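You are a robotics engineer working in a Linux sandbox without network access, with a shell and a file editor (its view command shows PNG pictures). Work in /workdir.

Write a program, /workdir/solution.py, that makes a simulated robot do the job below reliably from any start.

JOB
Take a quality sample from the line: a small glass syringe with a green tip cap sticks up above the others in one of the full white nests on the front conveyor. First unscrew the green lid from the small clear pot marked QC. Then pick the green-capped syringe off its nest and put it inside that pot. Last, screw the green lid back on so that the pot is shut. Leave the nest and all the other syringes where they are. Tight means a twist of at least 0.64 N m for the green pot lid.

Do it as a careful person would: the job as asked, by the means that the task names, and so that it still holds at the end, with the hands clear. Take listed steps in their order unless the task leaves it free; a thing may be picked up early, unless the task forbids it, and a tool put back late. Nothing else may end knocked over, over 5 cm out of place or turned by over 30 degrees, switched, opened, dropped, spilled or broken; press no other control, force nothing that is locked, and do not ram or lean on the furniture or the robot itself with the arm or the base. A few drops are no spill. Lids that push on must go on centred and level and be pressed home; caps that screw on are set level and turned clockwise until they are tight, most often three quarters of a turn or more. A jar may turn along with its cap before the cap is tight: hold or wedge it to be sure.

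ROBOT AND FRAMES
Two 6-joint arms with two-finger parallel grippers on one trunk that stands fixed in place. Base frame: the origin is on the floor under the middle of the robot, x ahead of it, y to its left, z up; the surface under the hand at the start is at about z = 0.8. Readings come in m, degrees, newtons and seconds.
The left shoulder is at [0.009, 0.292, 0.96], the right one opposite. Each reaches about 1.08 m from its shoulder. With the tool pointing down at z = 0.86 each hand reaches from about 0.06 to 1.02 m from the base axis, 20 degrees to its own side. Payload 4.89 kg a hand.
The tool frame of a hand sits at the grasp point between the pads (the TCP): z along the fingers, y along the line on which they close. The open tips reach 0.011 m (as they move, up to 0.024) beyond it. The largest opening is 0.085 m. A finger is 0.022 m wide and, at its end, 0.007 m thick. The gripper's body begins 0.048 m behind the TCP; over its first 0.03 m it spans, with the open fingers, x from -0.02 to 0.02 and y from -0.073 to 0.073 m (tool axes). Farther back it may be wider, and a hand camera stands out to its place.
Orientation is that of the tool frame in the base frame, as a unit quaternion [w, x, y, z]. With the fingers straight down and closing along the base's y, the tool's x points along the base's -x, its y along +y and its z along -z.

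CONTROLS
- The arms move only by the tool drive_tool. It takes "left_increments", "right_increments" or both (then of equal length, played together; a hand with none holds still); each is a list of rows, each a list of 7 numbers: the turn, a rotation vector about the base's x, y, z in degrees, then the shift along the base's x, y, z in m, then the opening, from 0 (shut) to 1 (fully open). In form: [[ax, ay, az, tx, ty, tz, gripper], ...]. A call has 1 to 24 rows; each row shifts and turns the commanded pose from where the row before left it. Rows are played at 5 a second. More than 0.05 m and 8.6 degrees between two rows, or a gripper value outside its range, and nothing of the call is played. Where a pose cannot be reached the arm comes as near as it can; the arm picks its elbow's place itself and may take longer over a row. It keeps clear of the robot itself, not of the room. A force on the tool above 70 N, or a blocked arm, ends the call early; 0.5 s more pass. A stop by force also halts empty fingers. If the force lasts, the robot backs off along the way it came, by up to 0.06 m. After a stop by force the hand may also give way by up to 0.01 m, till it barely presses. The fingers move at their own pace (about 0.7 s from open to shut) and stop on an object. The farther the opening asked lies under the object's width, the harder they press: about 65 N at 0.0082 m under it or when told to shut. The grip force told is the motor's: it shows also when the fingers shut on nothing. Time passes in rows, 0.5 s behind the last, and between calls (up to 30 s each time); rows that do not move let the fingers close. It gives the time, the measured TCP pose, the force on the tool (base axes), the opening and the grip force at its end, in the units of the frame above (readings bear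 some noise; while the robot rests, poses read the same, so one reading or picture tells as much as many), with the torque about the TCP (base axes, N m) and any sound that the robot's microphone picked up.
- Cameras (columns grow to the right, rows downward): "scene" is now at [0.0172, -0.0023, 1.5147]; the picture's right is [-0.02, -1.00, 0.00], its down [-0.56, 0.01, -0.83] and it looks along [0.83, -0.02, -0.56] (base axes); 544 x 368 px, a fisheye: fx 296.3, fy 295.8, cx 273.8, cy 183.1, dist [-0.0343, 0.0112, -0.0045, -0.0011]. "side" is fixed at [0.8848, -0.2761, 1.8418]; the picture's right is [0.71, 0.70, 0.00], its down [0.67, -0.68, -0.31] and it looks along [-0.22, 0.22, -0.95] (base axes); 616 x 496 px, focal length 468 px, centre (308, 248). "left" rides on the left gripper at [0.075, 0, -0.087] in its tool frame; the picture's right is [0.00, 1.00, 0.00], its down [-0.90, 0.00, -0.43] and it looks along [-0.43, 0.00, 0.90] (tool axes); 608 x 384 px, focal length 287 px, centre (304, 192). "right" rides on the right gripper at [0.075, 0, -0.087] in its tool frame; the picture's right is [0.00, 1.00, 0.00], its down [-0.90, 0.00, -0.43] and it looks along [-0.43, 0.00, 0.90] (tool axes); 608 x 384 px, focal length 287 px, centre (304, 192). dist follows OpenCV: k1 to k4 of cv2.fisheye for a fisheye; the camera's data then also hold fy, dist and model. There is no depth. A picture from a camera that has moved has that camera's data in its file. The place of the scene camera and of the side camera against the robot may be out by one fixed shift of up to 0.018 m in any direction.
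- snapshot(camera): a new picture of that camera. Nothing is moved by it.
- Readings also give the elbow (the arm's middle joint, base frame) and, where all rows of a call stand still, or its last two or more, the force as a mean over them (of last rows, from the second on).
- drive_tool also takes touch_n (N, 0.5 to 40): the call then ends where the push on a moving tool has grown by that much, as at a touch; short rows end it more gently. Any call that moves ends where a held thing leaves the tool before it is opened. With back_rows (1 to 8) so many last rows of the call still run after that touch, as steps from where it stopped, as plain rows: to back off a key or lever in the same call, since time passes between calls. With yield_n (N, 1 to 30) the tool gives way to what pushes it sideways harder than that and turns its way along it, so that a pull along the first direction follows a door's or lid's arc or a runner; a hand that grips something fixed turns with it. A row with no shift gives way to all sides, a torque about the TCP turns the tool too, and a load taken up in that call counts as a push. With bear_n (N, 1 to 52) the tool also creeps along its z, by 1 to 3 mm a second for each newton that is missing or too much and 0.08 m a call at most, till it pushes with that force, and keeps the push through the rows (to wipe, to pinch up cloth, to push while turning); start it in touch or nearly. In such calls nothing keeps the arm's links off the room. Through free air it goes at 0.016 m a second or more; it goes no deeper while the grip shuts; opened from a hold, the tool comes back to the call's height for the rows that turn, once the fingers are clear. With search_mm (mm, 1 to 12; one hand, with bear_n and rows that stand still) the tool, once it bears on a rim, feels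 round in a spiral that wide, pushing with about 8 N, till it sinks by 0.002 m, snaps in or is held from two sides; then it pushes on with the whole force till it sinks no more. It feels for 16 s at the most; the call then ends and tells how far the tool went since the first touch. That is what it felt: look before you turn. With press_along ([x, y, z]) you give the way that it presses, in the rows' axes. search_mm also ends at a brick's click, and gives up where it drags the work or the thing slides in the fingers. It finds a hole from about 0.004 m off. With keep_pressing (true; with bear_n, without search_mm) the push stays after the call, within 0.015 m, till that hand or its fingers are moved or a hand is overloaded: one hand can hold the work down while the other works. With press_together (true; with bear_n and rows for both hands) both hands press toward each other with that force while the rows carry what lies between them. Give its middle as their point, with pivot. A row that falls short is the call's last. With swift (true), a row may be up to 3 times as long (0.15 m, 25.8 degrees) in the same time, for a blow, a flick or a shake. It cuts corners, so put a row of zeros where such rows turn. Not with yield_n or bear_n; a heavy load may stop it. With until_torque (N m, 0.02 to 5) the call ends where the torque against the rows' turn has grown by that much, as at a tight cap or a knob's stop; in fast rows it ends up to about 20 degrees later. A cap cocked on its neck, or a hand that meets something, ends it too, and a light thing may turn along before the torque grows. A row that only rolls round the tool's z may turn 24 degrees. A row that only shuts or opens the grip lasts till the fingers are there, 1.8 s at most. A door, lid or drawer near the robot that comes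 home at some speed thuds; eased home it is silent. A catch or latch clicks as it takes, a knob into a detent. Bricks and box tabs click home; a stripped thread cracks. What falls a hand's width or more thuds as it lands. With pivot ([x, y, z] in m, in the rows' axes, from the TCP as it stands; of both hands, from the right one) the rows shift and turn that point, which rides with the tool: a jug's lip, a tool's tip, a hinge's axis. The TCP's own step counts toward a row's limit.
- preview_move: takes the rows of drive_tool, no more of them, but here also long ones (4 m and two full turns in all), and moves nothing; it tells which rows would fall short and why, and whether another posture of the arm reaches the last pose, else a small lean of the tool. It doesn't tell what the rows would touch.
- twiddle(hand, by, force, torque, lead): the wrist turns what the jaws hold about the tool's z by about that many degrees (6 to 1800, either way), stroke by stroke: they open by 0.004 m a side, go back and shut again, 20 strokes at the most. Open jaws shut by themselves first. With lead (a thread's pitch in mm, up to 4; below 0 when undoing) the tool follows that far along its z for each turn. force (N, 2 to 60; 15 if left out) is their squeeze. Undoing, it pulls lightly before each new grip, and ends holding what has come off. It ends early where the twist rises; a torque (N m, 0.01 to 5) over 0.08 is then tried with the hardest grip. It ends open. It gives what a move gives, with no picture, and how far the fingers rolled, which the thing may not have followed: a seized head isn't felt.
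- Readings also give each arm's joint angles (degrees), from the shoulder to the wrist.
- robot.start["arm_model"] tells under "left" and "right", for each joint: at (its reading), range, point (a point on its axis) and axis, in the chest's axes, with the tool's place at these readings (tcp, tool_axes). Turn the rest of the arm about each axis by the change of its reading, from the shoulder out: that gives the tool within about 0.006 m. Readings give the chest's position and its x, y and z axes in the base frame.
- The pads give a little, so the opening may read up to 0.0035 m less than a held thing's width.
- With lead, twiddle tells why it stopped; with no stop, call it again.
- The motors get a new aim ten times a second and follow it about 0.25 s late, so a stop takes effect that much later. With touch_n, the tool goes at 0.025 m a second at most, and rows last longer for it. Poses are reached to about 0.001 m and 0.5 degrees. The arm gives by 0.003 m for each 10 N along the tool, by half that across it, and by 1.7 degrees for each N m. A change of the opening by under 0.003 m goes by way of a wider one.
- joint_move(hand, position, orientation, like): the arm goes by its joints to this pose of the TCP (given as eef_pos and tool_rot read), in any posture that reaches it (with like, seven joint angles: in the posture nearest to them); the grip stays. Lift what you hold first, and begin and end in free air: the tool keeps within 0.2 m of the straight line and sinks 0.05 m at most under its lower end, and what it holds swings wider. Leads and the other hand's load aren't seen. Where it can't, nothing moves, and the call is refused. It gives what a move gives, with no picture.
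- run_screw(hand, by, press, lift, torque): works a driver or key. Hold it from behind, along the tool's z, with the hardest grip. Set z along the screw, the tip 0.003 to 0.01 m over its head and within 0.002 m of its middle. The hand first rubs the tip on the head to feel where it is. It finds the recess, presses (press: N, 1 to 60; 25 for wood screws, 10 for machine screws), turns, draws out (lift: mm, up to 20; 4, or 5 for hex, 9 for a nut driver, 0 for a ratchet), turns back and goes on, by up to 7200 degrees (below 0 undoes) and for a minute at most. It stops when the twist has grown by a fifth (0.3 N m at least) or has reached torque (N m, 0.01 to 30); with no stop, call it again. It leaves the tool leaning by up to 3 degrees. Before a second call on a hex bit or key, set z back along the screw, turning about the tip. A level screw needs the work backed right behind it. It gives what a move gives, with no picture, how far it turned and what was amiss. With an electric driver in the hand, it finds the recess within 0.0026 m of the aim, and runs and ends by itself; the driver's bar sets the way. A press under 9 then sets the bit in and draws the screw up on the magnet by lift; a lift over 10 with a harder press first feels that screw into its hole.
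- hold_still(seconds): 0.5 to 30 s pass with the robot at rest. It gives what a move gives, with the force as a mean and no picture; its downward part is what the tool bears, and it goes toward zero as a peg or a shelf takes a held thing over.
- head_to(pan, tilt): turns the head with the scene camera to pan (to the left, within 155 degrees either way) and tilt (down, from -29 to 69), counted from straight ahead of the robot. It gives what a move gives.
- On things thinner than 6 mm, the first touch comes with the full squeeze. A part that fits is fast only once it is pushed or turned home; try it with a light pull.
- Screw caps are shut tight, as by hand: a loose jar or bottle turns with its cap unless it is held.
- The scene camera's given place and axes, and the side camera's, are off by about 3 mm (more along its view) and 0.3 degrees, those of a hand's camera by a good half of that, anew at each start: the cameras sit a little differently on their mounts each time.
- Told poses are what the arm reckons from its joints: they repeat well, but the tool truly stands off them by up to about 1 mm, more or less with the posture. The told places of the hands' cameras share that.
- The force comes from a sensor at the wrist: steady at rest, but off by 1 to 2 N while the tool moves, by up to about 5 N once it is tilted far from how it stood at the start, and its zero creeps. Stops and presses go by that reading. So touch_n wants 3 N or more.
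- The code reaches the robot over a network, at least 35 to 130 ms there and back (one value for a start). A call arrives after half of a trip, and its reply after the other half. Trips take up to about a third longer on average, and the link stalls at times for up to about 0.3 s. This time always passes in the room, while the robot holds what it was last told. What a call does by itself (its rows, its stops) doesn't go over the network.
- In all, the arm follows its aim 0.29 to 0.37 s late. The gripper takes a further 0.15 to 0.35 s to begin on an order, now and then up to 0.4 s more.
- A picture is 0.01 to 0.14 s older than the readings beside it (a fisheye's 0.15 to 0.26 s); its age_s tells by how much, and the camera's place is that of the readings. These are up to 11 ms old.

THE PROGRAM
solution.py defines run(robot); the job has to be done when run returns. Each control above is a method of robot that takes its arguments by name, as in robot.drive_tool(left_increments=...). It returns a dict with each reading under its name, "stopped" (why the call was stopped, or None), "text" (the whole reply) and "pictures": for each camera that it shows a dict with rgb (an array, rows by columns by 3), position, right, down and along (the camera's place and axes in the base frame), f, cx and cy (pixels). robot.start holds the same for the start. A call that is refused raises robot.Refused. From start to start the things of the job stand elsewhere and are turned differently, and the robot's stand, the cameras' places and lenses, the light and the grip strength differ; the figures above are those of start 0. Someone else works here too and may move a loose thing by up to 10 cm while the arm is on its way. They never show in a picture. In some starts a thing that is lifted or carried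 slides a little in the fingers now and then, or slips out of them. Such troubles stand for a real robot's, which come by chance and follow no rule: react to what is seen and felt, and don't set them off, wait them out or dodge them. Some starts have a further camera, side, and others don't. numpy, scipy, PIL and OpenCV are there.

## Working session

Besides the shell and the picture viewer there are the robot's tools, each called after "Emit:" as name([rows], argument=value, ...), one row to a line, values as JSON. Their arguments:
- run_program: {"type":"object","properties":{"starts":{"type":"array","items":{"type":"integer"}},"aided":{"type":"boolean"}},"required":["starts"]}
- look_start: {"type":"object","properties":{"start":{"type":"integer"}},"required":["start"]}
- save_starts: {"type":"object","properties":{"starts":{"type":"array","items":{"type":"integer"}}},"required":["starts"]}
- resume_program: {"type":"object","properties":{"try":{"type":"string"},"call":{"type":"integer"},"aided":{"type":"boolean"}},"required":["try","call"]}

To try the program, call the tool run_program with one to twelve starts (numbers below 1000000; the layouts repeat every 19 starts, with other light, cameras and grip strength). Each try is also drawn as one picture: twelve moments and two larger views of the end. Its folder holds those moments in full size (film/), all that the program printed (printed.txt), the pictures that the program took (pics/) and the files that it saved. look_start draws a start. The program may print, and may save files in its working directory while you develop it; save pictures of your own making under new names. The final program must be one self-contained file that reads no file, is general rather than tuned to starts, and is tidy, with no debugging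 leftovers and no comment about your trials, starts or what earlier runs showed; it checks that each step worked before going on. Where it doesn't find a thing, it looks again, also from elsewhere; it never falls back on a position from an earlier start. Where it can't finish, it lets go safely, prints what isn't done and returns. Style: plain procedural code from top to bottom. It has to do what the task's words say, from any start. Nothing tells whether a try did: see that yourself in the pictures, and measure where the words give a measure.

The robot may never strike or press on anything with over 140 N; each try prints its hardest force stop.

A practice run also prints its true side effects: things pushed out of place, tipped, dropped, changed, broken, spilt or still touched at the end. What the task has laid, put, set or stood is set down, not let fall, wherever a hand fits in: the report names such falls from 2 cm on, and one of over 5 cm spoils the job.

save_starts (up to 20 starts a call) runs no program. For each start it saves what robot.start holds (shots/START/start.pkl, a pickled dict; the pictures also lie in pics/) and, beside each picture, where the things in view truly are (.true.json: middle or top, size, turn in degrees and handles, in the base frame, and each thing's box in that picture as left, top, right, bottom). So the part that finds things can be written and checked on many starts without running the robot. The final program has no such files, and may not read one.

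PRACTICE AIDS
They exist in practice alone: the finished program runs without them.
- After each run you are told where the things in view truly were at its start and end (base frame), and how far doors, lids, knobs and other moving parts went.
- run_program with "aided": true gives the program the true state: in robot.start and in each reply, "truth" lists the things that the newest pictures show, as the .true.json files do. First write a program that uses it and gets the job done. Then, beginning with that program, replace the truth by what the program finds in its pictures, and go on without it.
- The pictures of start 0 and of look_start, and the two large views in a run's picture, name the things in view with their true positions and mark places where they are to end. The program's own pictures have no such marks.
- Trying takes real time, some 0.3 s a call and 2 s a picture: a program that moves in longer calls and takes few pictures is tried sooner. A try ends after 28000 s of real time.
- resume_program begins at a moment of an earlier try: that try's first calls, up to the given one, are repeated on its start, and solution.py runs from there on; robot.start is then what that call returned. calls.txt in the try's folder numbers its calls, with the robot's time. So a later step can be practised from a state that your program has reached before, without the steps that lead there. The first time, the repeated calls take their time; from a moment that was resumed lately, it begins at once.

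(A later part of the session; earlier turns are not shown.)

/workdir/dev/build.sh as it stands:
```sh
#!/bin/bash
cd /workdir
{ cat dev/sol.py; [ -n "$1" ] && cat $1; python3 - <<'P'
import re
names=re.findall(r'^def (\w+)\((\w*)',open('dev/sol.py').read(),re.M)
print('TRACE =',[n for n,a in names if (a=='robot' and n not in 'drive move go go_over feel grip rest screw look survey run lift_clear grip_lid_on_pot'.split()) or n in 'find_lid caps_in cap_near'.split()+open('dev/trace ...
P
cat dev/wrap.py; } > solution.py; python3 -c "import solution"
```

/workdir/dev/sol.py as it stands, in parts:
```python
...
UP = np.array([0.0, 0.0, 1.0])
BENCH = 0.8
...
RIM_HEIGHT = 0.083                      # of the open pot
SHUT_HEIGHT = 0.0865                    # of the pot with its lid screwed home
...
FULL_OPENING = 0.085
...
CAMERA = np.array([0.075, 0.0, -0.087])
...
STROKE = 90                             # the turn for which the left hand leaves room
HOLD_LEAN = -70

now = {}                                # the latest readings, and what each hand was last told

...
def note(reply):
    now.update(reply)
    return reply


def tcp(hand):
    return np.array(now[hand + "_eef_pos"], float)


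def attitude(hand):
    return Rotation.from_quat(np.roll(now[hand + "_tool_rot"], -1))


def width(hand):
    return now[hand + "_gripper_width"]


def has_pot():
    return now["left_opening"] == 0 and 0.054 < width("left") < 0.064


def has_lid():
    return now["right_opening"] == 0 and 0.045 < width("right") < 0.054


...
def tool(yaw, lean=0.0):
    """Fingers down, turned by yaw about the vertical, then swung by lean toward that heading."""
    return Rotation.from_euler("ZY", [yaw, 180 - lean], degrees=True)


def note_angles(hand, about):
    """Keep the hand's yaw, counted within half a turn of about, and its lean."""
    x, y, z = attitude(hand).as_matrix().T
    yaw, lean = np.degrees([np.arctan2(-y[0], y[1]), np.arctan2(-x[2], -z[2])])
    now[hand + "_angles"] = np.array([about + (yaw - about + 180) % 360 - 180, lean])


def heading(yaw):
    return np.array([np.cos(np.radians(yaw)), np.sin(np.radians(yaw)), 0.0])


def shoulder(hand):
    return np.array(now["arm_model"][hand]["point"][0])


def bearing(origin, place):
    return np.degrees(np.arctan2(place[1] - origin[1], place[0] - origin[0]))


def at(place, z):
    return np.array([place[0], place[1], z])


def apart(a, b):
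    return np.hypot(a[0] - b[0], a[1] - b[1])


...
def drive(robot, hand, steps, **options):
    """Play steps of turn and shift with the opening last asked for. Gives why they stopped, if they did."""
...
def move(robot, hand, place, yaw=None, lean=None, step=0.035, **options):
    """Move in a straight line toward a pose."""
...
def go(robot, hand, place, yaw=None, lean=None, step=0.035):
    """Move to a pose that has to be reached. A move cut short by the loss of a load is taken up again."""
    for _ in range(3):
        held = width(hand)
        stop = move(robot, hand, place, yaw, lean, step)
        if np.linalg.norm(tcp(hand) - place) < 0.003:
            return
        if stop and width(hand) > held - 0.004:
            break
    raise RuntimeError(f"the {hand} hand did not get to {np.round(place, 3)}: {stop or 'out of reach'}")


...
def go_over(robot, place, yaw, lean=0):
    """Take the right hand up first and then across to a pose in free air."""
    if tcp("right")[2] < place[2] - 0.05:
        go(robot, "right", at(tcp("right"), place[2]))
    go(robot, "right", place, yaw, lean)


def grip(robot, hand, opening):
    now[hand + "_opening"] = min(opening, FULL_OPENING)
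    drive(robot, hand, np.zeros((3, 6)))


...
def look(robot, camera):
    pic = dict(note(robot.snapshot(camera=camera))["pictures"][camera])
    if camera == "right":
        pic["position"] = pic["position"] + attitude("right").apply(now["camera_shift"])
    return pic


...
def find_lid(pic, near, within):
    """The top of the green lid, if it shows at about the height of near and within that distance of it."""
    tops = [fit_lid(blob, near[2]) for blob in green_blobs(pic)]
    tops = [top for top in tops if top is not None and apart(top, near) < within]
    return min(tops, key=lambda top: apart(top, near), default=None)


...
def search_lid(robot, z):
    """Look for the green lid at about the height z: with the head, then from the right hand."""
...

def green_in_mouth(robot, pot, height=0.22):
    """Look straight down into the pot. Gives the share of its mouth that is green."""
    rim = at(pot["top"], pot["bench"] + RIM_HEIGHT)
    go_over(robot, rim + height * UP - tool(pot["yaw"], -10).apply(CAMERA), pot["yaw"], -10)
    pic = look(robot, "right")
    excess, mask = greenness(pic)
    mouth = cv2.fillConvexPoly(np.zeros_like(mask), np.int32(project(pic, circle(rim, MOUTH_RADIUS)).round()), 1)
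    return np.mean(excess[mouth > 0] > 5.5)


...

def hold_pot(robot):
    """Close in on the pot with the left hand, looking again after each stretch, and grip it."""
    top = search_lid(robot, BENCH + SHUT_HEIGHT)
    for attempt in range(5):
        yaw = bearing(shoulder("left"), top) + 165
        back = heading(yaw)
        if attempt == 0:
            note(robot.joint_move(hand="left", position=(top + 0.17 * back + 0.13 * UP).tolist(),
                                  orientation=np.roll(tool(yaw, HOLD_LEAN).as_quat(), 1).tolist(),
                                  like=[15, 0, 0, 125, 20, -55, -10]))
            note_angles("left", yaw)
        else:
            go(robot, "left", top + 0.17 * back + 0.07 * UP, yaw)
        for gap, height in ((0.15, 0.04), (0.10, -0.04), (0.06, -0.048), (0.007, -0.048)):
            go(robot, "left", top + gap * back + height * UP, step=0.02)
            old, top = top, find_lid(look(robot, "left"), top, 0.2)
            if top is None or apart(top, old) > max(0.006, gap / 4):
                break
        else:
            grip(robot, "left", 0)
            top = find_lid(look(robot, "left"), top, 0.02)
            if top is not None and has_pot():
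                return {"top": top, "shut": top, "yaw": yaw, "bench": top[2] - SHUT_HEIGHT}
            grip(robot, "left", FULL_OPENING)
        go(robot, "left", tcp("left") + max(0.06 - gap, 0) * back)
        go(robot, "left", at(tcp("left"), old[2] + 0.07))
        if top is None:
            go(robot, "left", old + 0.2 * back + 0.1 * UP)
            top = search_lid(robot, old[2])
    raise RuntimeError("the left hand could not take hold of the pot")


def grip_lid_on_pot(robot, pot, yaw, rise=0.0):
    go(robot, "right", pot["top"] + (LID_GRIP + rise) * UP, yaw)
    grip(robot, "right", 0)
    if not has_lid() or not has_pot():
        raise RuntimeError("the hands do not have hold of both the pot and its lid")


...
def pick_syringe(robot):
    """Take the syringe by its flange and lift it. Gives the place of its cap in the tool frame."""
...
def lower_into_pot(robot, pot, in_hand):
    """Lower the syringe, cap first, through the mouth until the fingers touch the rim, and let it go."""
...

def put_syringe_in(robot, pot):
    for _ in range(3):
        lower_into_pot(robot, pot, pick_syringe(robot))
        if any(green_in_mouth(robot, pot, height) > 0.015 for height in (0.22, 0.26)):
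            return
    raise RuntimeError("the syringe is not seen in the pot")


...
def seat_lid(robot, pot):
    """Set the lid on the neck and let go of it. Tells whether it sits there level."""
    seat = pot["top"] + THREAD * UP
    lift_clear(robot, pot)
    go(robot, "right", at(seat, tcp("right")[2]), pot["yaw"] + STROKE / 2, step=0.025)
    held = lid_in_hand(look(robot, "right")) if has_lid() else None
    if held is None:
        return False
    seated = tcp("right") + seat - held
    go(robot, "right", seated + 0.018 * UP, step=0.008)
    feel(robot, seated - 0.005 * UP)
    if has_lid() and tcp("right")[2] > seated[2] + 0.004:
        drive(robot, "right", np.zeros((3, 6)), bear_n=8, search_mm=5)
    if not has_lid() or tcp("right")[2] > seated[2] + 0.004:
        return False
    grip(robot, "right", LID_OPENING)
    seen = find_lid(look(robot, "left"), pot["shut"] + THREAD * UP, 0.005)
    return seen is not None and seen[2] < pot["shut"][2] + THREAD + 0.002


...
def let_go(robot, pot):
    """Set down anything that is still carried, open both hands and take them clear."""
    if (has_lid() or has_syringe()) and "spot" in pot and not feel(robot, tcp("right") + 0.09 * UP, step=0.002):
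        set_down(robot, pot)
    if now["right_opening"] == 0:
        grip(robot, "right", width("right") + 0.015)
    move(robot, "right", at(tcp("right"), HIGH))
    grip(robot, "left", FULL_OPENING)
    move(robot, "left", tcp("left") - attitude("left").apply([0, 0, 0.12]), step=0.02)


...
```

```bash
cd /workdir && cp dev/sol.py dev/sol_v2.py && python3 - <<'E'
s=open('dev/sol.py').read()
def rep(a,b):
    global s
    assert s.count(a)==1,a
    s=s.replace(a,b)
rep('''HOLD_LEAN = -70
''','''HOLD_LEAN = -70
STAND_OFF = 0.085                       # the left hand comes down this far from the pot's axis
''')
a=s.index('def hold_pot'); b=s.index('def grip_lid_on_pot')
s=s[:a]+'''def hold_pot(robot):
    """Close in on the pot with the left hand, looking again after each stretch, and grip it."""
    top = search_lid(robot, BENCH + SHUT_HEIGHT)
    for attempt in range(5):
        # A pot near the shoulder is taken more from the side, so that the arm need not fold up.
        yaw = bearing(shoulder("left"), top) + np.interp(apart(shoulder("left"), top), (0.47, 0.55), (152, 165))
        back = heading(yaw)
        if attempt == 0:
            note(robot.joint_move(hand="left", position=(top + STAND_OFF * back + 0.15 * UP).tolist(),
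                                  orientation=np.roll(tool(yaw, HOLD_LEAN).as_quat(), 1).tolist(),
                                  like=[0, 0, 0, 120, -15, -35, -40]))
            note_angles("left", yaw)
        for gap, height in ((STAND_OFF, 0.06), (STAND_OFF, -0.04), (0.055, -0.048), (0.007, -0.048)):
            go(robot, "left", top + gap * back + height * UP, yaw, step=0.02)
            old, top = top, find_lid(look(robot, "left"), top, 0.2)
            if top is None or apart(top, old) > max(0.006, gap / 3):
                break
        else:
            grip(robot, "left", 0)
            top = find_lid(look(robot, "left"), top, 0.02)
            if top is not None and has_pot():
                return {"top": top, "shut": top, "yaw": yaw, "bench": top[2] - SHUT_HEIGHT}
            grip(robot, "left", FULL_OPENING)
        go(robot, "left", tcp("left") + max(0.06 - gap, 0) * back)
        go(robot, "left", at(tcp("left"), old[2] + 0.07))
        if top is None:
            top = search_lid(robot, old[2])
    raise RuntimeError("the left hand could not take hold of the pot")


'''+s[b:]
rep('''    for _ in range(3):
        held = width(hand)
        stop = move(robot, hand, place, yaw, lean, step)
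        if np.linalg.norm(tcp(hand) - place) < 0.003:
''','''    for tolerance in (0.002, 0.003, 0.004):
        held = width(hand)
        stop = move(robot, hand, place, yaw, lean, step)
        if np.linalg.norm(tcp(hand) - place) < tolerance:
''')
rep('''    if has_lid() and tcp("right")[2] > seated[2] + 0.004:
        drive(robot, "right", np.zeros((3, 6)), bear_n=8, search_mm=5)
''','''    for options in ({}, {"search_mm": 5}):
        if has_lid() and tcp("right")[2] > seated[2] + 0.004:
            drive(robot, "right", np.zeros((5, 6)), bear_n=8, **options)
''')
rep('''def green_in_mouth(robot, pot, height=0.22):
    """Look straight down into the pot. Gives the share of its mouth that is green."""
    rim = at(pot["top"], pot["bench"] + RIM_HEIGHT)
    go_over(robot, rim + height * UP - tool(pot["yaw"], -10).apply(CAMERA), pot["yaw"], -10)
''','''def green_in_mouth(robot, pot, aside=0):
    """Look down into the pot, from over it or a little aside. Gives the share of its mouth that is green."""
    rim = at(pot["top"], pot["bench"] + RIM_HEIGHT)
    go_over(robot, rim + aside + 0.22 * UP - tool(pot["yaw"], -10).apply(CAMERA), pot["yaw"], -10)
''')
rep('''def put_syringe_in(robot, pot):
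    for _ in range(3):
        lower_into_pot(robot, pot, pick_syringe(robot))
        if any(green_in_mouth(robot, pot, height) > 0.015 for height in (0.22, 0.26)):
''','''def put_syringe_in(robot, pot):
    """Fetch the syringe and see that its cap is in the pot. From any one side its barrel may hide the cap."""
    views = [0] + [0.035 * heading(pot["yaw"] + side) for side in (180, 90, -90, 0)]
    for _ in range(3):
        lower_into_pot(robot, pot, pick_syringe(robot))
        if any(green_in_mouth(robot, pot, aside) > 0.012 for aside in views):
''')
rep('''    move(robot, "left", tcp("left") - attitude("left").apply([0, 0, 0.12]), step=0.02)
''','''    move(robot, "left", tcp("left") - attitude("left").apply([0, 0, STAND_OFF]), step=0.02)
    move(robot, "left", tcp("left") + 0.1 * UP)
''')
open('dev/sol.py','w').write(s)
E
cat > dev/t3.py <<'E'

_psi = put_syringe_in
def put_syringe_in(robot, pot):
    views = [0] + [0.035 * heading(pot["yaw"] + side) for side in (180, 90, -90, 0)]
    print('empty', [round(float(green_in_mouth(robot, pot, a)),3) for a in views])
    _psi(robot, pot)
    print('full', [round(float(green_in_mouth(robot, pot, a)),3) for a in views])
E
dev/build.sh dev/t3.py
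```

```text
(no output)
```

Emit:
run_program(starts=[30,32,33,41,52,54,56,58], aided=true)

```text
start 30: the program ran to its end; ended at 260 s after 166 calls; force stops 0; side effects: none; picture: runs/017_start30/film.png
truly, at the start (base frame, m): quality sample pot middle [0.54, 0.084, 0.841], turned -90.0 degrees; green capped syringe middle [0.876, -0.085, 0.948], turned -90.0 degrees; front right syringe nest middle [0.926, -0.085, 0.906], turned -90.0 degrees; green pot lid middle [0.54, 0.084, 0.879], turned -90.0 degrees; red pot lid middle [0.665, -0.046, 0.879], turned -90.0 degrees; syringe middle [0.833, -0.145, 0.884], turned -90.0 degrees; syringe middle [0.843, -0.163, 0.884], turned -90.0 degrees; red emergency stop button middle [0.507, -0.545, 0.907], slid to 0.0 (shut 0.0, open 0.007); reject pot middle [0.665, -0.046, 0.841], turned -90.0 degrees; syringe middle [0.843, -0.128, 0.884], turned -90.0 degrees; syringe middle [0.833, -0.111, 0.884], turned -90.0 degrees; syringe middle [0.853, -0.145, 0.884], turned -90.0 degrees; syringe middle [0.863, -0.163, 0.884], turned -90.0 degrees; syringe middle [0.853, -0.111, 0.884], turned -90.0 degrees; syringe middle [0.863, -0.128, 0.884], turned -90.0 degrees; syringe middle [0.843, -0.094, 0.884], turned -90.0 degrees
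truly, at the end (base frame, m): quality sample pot middle [0.541, 0.084, 0.841], turned -92.0 degrees; green capped syringe middle [0.543, 0.084, 0.831], turned 39.0 degrees; front right syringe nest middle [0.926, -0.085, 0.906], turned -90.0 degrees; green pot lid middle [0.541, 0.084, 0.879], turned 7.0 degrees; steel tray middle [0.672, 0.154, 0.809], turned -88.0 degrees; red pot lid middle [0.665, -0.046, 0.879], turned -90.0 degrees; reject pot middle [0.665, -0.046, 0.841], turned -90.0 degrees; blue sample rack middle [0.675, 0.37, 0.817], turned -90.0 degrees; syringe middle [0.833, 0.164, 0.884], turned -90.0 degrees; syringe middle [0.833, 0.199, 0.884], turned -90.0 degrees; syringe middle [0.843, 0.147, 0.884], turned -90.0 degrees; syringe middle [0.833, 0.233, 0.884], turned -90.0 degrees; syringe middle [0.843, 0.181, 0.884], turned -90.0 degrees; syringe middle [0.843, 0.216, 0.884], turned -90.0 degrees; syringe middle [0.833, -0.008, 0.884], turned -90.0 degrees; syringe middle [0.853, 0.164, 0.884], turned -90.0 degrees
truly, parts that move: red emergency stop button slides from 0 (shut) to 7 (open) mm: 0 at the start, 0 to 0 on the way, 0 at the end; row lifter switch turns from -45 (shut) to 45 (open) degrees: 45 at the start, 45 to 45 on the way, 45 at the end; blue reset button slides from 0 (shut) to 4 (open) mm: -0 at the start, -0 to -0 on the way, -0 at the end; nest stops switch turns from -45 (shut) to 45 (open) degrees: -45 at the start, -45 to -45 on the way, -45 at the end
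empty [0.0, 0.0, 0.0, 0.0, 0.0]
full [0.072, 0.03, 0.053, 0.067, 0.046]
The syringe is in the QC pot and the lid is screwed on with 1.02 N m.
EVENTS []

start 32: the program ran to its end; ended at 250 s after 153 calls; force stops 0; side effects: none; picture: runs/017_start32/film.png
truly, at the start (base frame, m): quality sample pot middle [0.64, 0.015, 0.841], turned -90.0 degrees; green capped syringe middle [0.976, -0.085, 0.948], turned -90.0 degrees; front right syringe nest middle [1.026, -0.085, 0.906], turned -90.0 degrees; green pot lid middle [0.64, 0.015, 0.879], turned -90.0 degrees; row lifter switch middle [0.512, -0.545, 0.888], turned to 45.0 degrees (shut -45.0, open 45.0); red emergency stop button middle [0.607, -0.545, 0.907], slid to 0.0 (shut 0.0, open 0.007); red pot lid middle [0.765, -0.115, 0.879], turned -90.0 degrees
truly, at the end (base frame, m): quality sample pot middle [0.639, 0.014, 0.841], turned -92.0 degrees; green capped syringe middle [0.64, 0.015, 0.835], turned 28.0 degrees; front right syringe nest middle [1.026, -0.085, 0.906], turned -90.0 degrees; green pot lid middle [0.639, 0.014, 0.879], turned -83.0 degrees; steel tray middle [0.772, 0.085, 0.809], turned -88.0 degrees; red pot lid middle [0.765, -0.115, 0.879], turned -90.0 degrees; reject pot middle [0.765, -0.115, 0.841], turned -90.0 degrees; syringe middle [0.933, -0.008, 0.884], turned -90.0 degrees; syringe middle [0.933, -0.042, 0.884], turned -90.0 degrees; syringe middle [0.933, 0.164, 0.884], turned -90.0 degrees; syringe middle [0.943, -0.025, 0.884], turned -90.0 degrees; syringe middle [0.933, -0.077, 0.884], turned -90.0 degrees; syringe middle [0.943, 0.147, 0.884], turned -90.0 degrees; syringe middle [0.943, -0.059, 0.884], turned -90.0 degrees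; syringe middle [0.933, 0.199, 0.884], turned -90.0 degrees; blue sample rack middle [0.775, 0.37, 0.817], turned -90.0 degrees
truly, parts that move: row lifter switch turns from -45 (shut) to 45 (open) degrees: 45 at the start, 45 to 45 on the way, 45 at the end; red emergency stop button slides from 0 (shut) to 7 (open) mm: 0 at the start, 0 to 0 on the way, 0 at the end; nest stops switch turns from -45 (shut) to 45 (open) degrees: -45 at the start, -45 to -45 on the way, -45 at the end; blue reset button slides from 0 (shut) to 4 (open) mm: -0 at the start, -0 to -0 on the way, -0 at the end
empty [0.0, 0.0, 0.0, 0.0, 0.0]
full [0.064, 0.049, 0.066, 0.061, 0.031]
The syringe is in the QC pot and the lid is screwed on with 1.03 N m.
EVENTS []

start 33: the program ran to its end; ended at 268 s after 165 calls; force stops 0; side effects: none; picture: runs/017_start33/film.png
truly, at the start (base frame, m): quality sample pot middle [0.444, 0.05, 0.841], turned -90.0 degrees; green capped syringe middle [0.926, -0.085, 0.948], turned -90.0 degrees; front right syringe nest middle [0.976, -0.085, 0.906], turned -90.0 degrees; red pot lid middle [0.569, -0.08, 0.879], turned -90.0 degrees; reject pot middle [0.569, -0.08, 0.841], turned -90.0 degrees; green pot lid middle [0.444, 0.05, 0.879], turned -90.0 degrees; syringe middle [0.883, -0.145, 0.884], turned -90.0 degrees; steel tray middle [0.576, 0.12, 0.809], turned -88.0 degrees; syringe middle [0.893, -0.163, 0.884], turned -90.0 degrees; syringe middle [0.883, -0.111, 0.884], turned -90.0 degrees; syringe middle [0.893, -0.128, 0.884], turned -90.0 degrees; syringe middle [0.883, -0.077, 0.884], turned -90.0 degrees; syringe middle [0.903, -0.145, 0.884], turned -90.0 degrees; syringe middle [0.893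, -0.094, 0.884], turned -90.0 degrees; syringe middle [0.903, -0.111, 0.884], turned -90.0 degrees; syringe middle [0.913, -0.163, 0.884], turned -90.0 degrees
truly, at the end (base frame, m): quality sample pot middle [0.443, 0.049, 0.841], turned -91.0 degrees; green capped syringe middle [0.443, 0.05, 0.834], turned 25.0 degrees; front right syringe nest middle [0.976, -0.085, 0.906], turned -90.0 degrees; green pot lid middle [0.443, 0.049, 0.879], turned 54.0 degrees; steel tray middle [0.576, 0.12, 0.809], turned -88.0 degrees; red pot lid middle [0.569, -0.08, 0.879], turned -90.0 degrees; reject pot middle [0.569, -0.08, 0.841], turned -90.0 degrees; blue sample rack middle [0.725, 0.37, 0.817], turned -90.0 degrees
truly, parts that move: red emergency stop button slides from 0 (shut) to 7 (open) mm: 0 at the start, 0 to 0 on the way, 0 at the end; row lifter switch turns from -45 (shut) to 45 (open) degrees: 45 at the start, 45 to 45 on the way, 45 at the end; blue reset button slides from 0 (shut) to 4 (open) mm: -0 at the start, -0 to -0 on the way, -0 at the end; nest stops switch turns from -45 (shut) to 45 (open) degrees: -45 at the start, -45 to -45 on the way, -45 at the end; right cupboard door turns from 0 (shut) to 100 (open) degrees: 0 at the start, 0 to 0 on the way, 0 at the end
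empty [0.0, 0.0, 0.0, 0.0, 0.0]
full [0.068, 0.053, 0.074, 0.073, 0.037]
The syringe is in the QC pot and the lid is screwed on with 0.97 N m.
EVENTS []

start 41: the program ran to its end; ended at 275 s after 163 calls; force stops 0; side effects: none; picture: runs/017_start41/film.png
truly, at the start (base frame, m): quality sample pot middle [0.59, -0.109, 0.841], turned -90.0 degrees; green capped syringe middle [0.926, -0.085, 0.948], turned -90.0 degrees; front right syringe nest middle [0.976, -0.085, 0.906], turned -90.0 degrees; red emergency stop button middle [0.557, -0.545, 0.907], slid to 0.0 (shut 0.0, open 0.007); red pot lid middle [0.715, -0.239, 0.879], turned -90.0 degrees; row lifter switch middle [0.462, -0.545, 0.888], turned to 45.0 degrees (shut -45.0, open 45.0); green pot lid middle [0.59, -0.109, 0.879], turned -90.0 degrees; reject pot middle [0.715, -0.239, 0.841], turned -90.0 degrees; blue reset button middle [0.555, -0.635, 0.885], slid to -0.0 (shut 0.0, open 0.004); nest stops switch middle [0.462, -0.635, 0.888], turned to -45.0 degrees (shut -45.0, open 45.0); blue sample rack middle [0.725, 0.37, 0.817], turned -90.0 degrees; syringe middle [0.883, 0.199, 0.884], turned -90.0 degrees; syringe middle [0.883, 0.233, 0.884], turned -90.0 degrees; syringe middle [0.883, 0.164, 0.884], turned -90.0 degrees; syringe middle [0.883, 0.267, 0.884], turned -90.0 degrees; grey capped syringe middle [0.935, 0.179, 0.948], turned -90.0 degrees
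truly, at the end (base frame, m): quality sample pot middle [0.59, -0.109, 0.841], turned -91.0 degrees; green capped syringe middle [0.588, -0.11, 0.835], turned 21.0 degrees; front right syringe nest middle [0.976, -0.085, 0.906], turned -90.0 degrees; green pot lid middle [0.59, -0.109, 0.879], turned 7.0 degrees; steel tray middle [0.722, -0.039, 0.809], turned -88.0 degrees; red pot lid middle [0.715, -0.239, 0.879], turned -90.0 degrees; reject pot middle [0.715, -0.239, 0.841], turned -90.0 degrees; syringe middle [0.883, -0.042, 0.884], turned -90.0 degrees; syringe middle [0.883, -0.008, 0.884], turned -90.0 degrees; syringe middle [0.883, -0.077, 0.884], turned -90.0 degrees; syringe middle [0.883, -0.111, 0.884], turned -90.0 degrees; syringe middle [0.893, -0.025, 0.884], turned -90.0 degrees; syringe middle [0.893, -0.059, 0.884], turned -90.0 degrees; syringe middle [0.893, -0.094, 0.884], turned -90.0 degrees; syringe middle [0.883, -0.145, 0.884], turned -90.0 degrees; syringe middle [0.903, -0.042, 0.884], turned -90.0 degrees
truly, parts that move: red emergency stop button slides from 0 (shut) to 7 (open) mm: 0 at the start, 0 to 0 on the way, 0 at the end; row lifter switch turns from -45 (shut) to 45 (open) degrees: 45 at the start, 45 to 45 on the way, 45 at the end; blue reset button slides from 0 (shut) to 4 (open) mm: -0 at the start, -0 to -0 on the way, -0 at the end; nest stops switch turns from -45 (shut) to 45 (open) degrees: -45 at the start, -45 to -45 on the way, -45 at the end
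empty [0.0, 0.0, 0.0, 0.0, 0.0]
full [0.057, 0.051, 0.044, 0.065, 0.031]
The syringe is in the QC pot and the lid is screwed on with 1.06 N m.
EVENTS []

start 52: the program ran to its end; ended at 275 s after 166 calls; force stops 0; side effects: none; picture: runs/017_start52/film.png
truly, at the start (base frame, m): quality sample pot middle [0.444, 0.05, 0.841], turned -90.0 degrees; green capped syringe middle [0.926, -0.085, 0.948], turned -90.0 degrees; front right syringe nest middle [0.976, -0.085, 0.906], turned -90.0 degrees; red pot lid middle [0.569, -0.08, 0.879], turned -90.0 degrees; green pot lid middle [0.444, 0.05, 0.879], turned -90.0 degrees; reject pot middle [0.569, -0.08, 0.841], turned -90.0 degrees; steel tray middle [0.576, 0.12, 0.809], turned -88.0 degrees; blue sample rack middle [0.725, 0.37, 0.817], turned -90.0 degrees; syringe middle [0.883, -0.145, 0.884], turned -90.0 degrees; syringe middle [0.883, -0.111, 0.884], turned -90.0 degrees; syringe middle [0.883, -0.076, 0.884], turned -90.0 degrees; syringe middle [0.893, -0.162, 0.884], turned -90.0 degrees; syringe middle [0.893, -0.128, 0.884], turned -90.0 degrees; syringe middle [0.893, -0.094, 0.884], turned -90.0 degrees; syringe middle [0.883, 0.199, 0.884], turned -90.0 degrees; syringe middle [0.883, 0.164, 0.884], turned -90.0 degrees
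truly, at the end (base frame, m): quality sample pot middle [0.444, 0.05, 0.841], turned -90.0 degrees; green capped syringe middle [0.445, 0.049, 0.83], turned 27.0 degrees; front right syringe nest middle [0.976, -0.085, 0.906], turned -90.0 degrees; green pot lid middle [0.444, 0.05, 0.879], turned 54.0 degrees; steel tray middle [0.576, 0.12, 0.809], turned -88.0 degrees; red pot lid middle [0.569, -0.08, 0.879], turned -90.0 degrees; reject pot middle [0.569, -0.08, 0.841], turned -90.0 degrees; blue sample rack middle [0.725, 0.37, 0.817], turned -90.0 degrees
truly, parts that move: red emergency stop button slides from 0 (shut) to 7 (open) mm: 0 at the start, 0 to 0 on the way, 0 at the end; row lifter switch turns from -45 (shut) to 45 (open) degrees: 45 at the start, 45 to 45 on the way, 45 at the end; blue reset button slides from 0 (shut) to 4 (open) mm: -0 at the start, -0 to -0 on the way, -0 at the end; nest stops switch turns from -45 (shut) to 45 (open) degrees: -45 at the start, -45 to -45 on the way, -45 at the end; right cupboard door turns from 0 (shut) to 100 (open) degrees: 0 at the start, 0 to 0 on the way, 0 at the end
empty [0.0, 0.0, 0.0, 0.0, 0.0]
full [0.069, 0.05, 0.077, 0.072, 0.057]
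The syringe is in the QC pot and the lid is screwed on with 1.05 N m.
EVENTS ['132:the right tool went since the first touch: [-0.0022, 0.0002, -0.0081]', '132:stopped in row 5 (right hand): it sank and bears again, or is held from two sides; the commanded pose is now the measured one']

start 54: the program ran to its end; ended at 263 s after 157 calls; force stops 0; side effects: none; picture: runs/017_start54/film.png
truly, at the start (base frame, m): quality sample pot middle [0.431, 0.0, 0.841], turned -90.0 degrees; green capped syringe middle [0.926, -0.135, 0.948], turned -90.0 degrees; front right syringe nest middle [0.976, -0.135, 0.906], turned -90.0 degrees; red pot lid middle [0.556, -0.13, 0.879], turned -90.0 degrees; reject pot middle [0.556, -0.13, 0.841], turned -90.0 degrees; green pot lid middle [0.431, 0.0, 0.879], turned -90.0 degrees; steel tray middle [0.563, 0.07, 0.809], turned -88.0 degrees; blue sample rack middle [0.725, 0.32, 0.817], turned -90.0 degrees; red emergency stop button middle [0.557, -0.595, 0.907], slid to 0.0 (shut 0.0, open 0.007); syringe middle [0.883, -0.195, 0.884], turned -90.0 degrees
truly, at the end (base frame, m): quality sample pot middle [0.43, -0.001, 0.841], turned -91.0 degrees; green capped syringe middle [0.428, -0.002, 0.835], turned 6.0 degrees; front right syringe nest middle [0.976, -0.135, 0.906], turned -90.0 degrees; green pot lid middle [0.43, -0.001, 0.879], turned 52.0 degrees; steel tray middle [0.563, 0.07, 0.809], turned -88.0 degrees; red pot lid middle [0.556, -0.13, 0.879], turned -90.0 degrees; reject pot middle [0.556, -0.13, 0.841], turned -90.0 degrees; blue sample rack middle [0.725, 0.32, 0.817], turned -90.0 degrees
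truly, parts that move: red emergency stop button slides from 0 (shut) to 7 (open) mm: 0 at the start, 0 to 0 on the way, 0 at the end; row lifter switch turns from -45 (shut) to 45 (open) degrees: 45 at the start, 45 to 45 on the way, 45 at the end; blue reset button slides from 0 (shut) to 4 (open) mm: -0 at the start, -0 to -0 on the way, -0 at the end; nest stops switch turns from -45 (shut) to 45 (open) degrees: -45 at the start, -45 to -45 on the way, -45 at the end; right cupboard door turns from 0 (shut) to 100 (open) degrees: 0 at the start, 0 to 0 on the way, 0 at the end
empty [0.0, 0.0, 0.0, 0.0, 0.0]
full [0.055, 0.045, 0.058, 0.074, 0.028]
The syringe is in the QC pot and the lid is screwed on with 1.06 N m.
EVENTS []

start 56: the program ran to its end; ended at 273 s after 166 calls; force stops 0; side effects: none; picture: runs/017_start56/film.png
truly, at the start (base frame, m): quality sample pot middle [0.459, 0.05, 0.841], turned -90.0 degrees; green capped syringe middle [0.926, -0.085, 0.948], turned -90.0 degrees; front right syringe nest middle [0.976, -0.085, 0.906], turned -90.0 degrees; red pot lid middle [0.584, -0.08, 0.879], turned -90.0 degrees; reject pot middle [0.584, -0.08, 0.841], turned -90.0 degrees; blue sample rack middle [0.725, 0.37, 0.817], turned -90.0 degrees; green pot lid middle [0.459, 0.05, 0.879], turned -90.0 degrees; steel tray middle [0.591, 0.12, 0.809], turned -88.0 degrees; syringe middle [0.883, 0.302, 0.884], turned -90.0 degrees; red emergency stop button middle [0.557, -0.545, 0.907], slid to 0.0 (shut 0.0, open 0.007); syringe middle [0.883, 0.267, 0.884], turned -90.0 degrees; syringe middle [0.883, 0.233, 0.884], turned -90.0 degrees; syringe middle [0.893, 0.285, 0.884], turned -90.0 degrees; syringe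 middle [0.893, 0.25, 0.884], turned -90.0 degrees; syringe middle [0.883, 0.199, 0.884], turned -90.0 degrees; row lifter switch middle [0.462, -0.545, 0.888], turned to 45.0 degrees (shut -45.0, open 45.0)
truly, at the end (base frame, m): quality sample pot middle [0.459, 0.05, 0.841], turned -91.0 degrees; green capped syringe middle [0.46, 0.049, 0.83], turned 25.0 degrees; front right syringe nest middle [0.976, -0.085, 0.906], turned -90.0 degrees; green pot lid middle [0.459, 0.05, 0.879], turned 8.0 degrees; steel tray middle [0.591, 0.12, 0.809], turned -88.0 degrees; red pot lid middle [0.584, -0.08, 0.879], turned -90.0 degrees; reject pot middle [0.584, -0.08, 0.841], turned -90.0 degrees; blue sample rack middle [0.725, 0.37, 0.817], turned -90.0 degrees
truly, parts that move: red emergency stop button slides from 0 (shut) to 7 (open) mm: 0 at the start, 0 to 0 on the way, 0 at the end; row lifter switch turns from -45 (shut) to 45 (open) degrees: 45 at the start, 45 to 45 on the way, 45 at the end; blue reset button slides from 0 (shut) to 4 (open) mm: -0 at the start, -0 to -0 on the way, -0 at the end; nest stops switch turns from -45 (shut) to 45 (open) degrees: -45 at the start, -45 to -45 on the way, -45 at the end; right cupboard door turns from 0 (shut) to 100 (open) degrees: 0 at the start, 0 to 0 on the way, 0 at the end
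empty [0.0, 0.0, 0.0, 0.0, 0.0]
full [0.067, 0.054, 0.063, 0.055, 0.022]
The syringe is in the QC pot and the lid is screwed on with 1.02 N m.
EVENTS []

start 58: the program ran to its end; ended at 266 s after 158 calls; force stops 0; side effects: none; picture: runs/017_start58/film.png
truly, at the start (base frame, m): quality sample pot middle [0.54, 0.103, 0.841], turned -90.0 degrees; green capped syringe middle [0.876, -0.085, 0.948], turned -90.0 degrees; front right syringe nest middle [0.926, -0.085, 0.906], turned -90.0 degrees; blue sample rack middle [0.675, 0.37, 0.817], turned -90.0 degrees; red pot lid middle [0.665, -0.027, 0.879], turned -90.0 degrees; syringe middle [0.833, 0.302, 0.884], turned -90.0 degrees; syringe middle [0.833, 0.268, 0.884], turned -90.0 degrees; syringe middle [0.843, 0.285, 0.884], turned -90.0 degrees; syringe middle [0.853, 0.302, 0.884], turned -90.0 degrees; syringe middle [0.843, 0.25, 0.884], turned -90.0 degrees; syringe middle [0.853, 0.268, 0.884], turned -90.0 degrees; syringe middle [0.833, 0.233, 0.884], turned -90.0 degrees; syringe middle [0.863, 0.285, 0.884], turned -90.0 degrees; syringe middle [0.872, 0.302, 0.884], turned -90.0 degrees; syringe middle [0.863, 0.25, 0.884], turned -90.0 degrees; syringe middle [0.853, 0.233, 0.884], turned -90.0 degrees
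truly, at the end (base frame, m): quality sample pot middle [0.539, 0.102, 0.841], turned -93.0 degrees; green capped syringe middle [0.539, 0.103, 0.835], turned 31.0 degrees; front right syringe nest middle [0.926, -0.085, 0.906], turned -90.0 degrees; green pot lid middle [0.539, 0.102, 0.879], turned 5.0 degrees; steel tray middle [0.672, 0.173, 0.809], turned -88.0 degrees; red pot lid middle [0.665, -0.027, 0.879], turned -90.0 degrees; reject pot middle [0.665, -0.027, 0.841], turned -90.0 degrees; blue sample rack middle [0.675, 0.37, 0.817], turned -90.0 degrees; syringe middle [0.833, 0.164, 0.884], turned -90.0 degrees; syringe middle [0.833, 0.199, 0.884], turned -90.0 degrees; syringe middle [0.833, 0.233, 0.884], turned -90.0 degrees; syringe middle [0.843, 0.182, 0.884], turned -90.0 degrees; syringe middle [0.843, 0.147, 0.884], turned -90.0 degrees; syringe middle [0.843, 0.216, 0.884], turned -90.0 degrees; syringe middle [0.833, 0.268, 0.884], turned -90.0 degrees; syringe middle [0.833, -0.008, 0.884], turned -90.0 degrees
truly, parts that move: red emergency stop button slides from 0 (shut) to 7 (open) mm: 0 at the start, 0 to 0 on the way, 0 at the end; row lifter switch turns from -45 (shut) to 45 (open) degrees: 45 at the start, 45 to 45 on the way, 45 at the end
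empty [0.0, 0.0, 0.0, 0.0, 0.0]
full [0.069, 0.052, 0.069, 0.068, 0.027]
The syringe is in the QC pot and the lid is screwed on with 1.04 N m.
EVENTS []
```

```bash
cd /workdir && dev/build.sh
```

```text
(no output)
```

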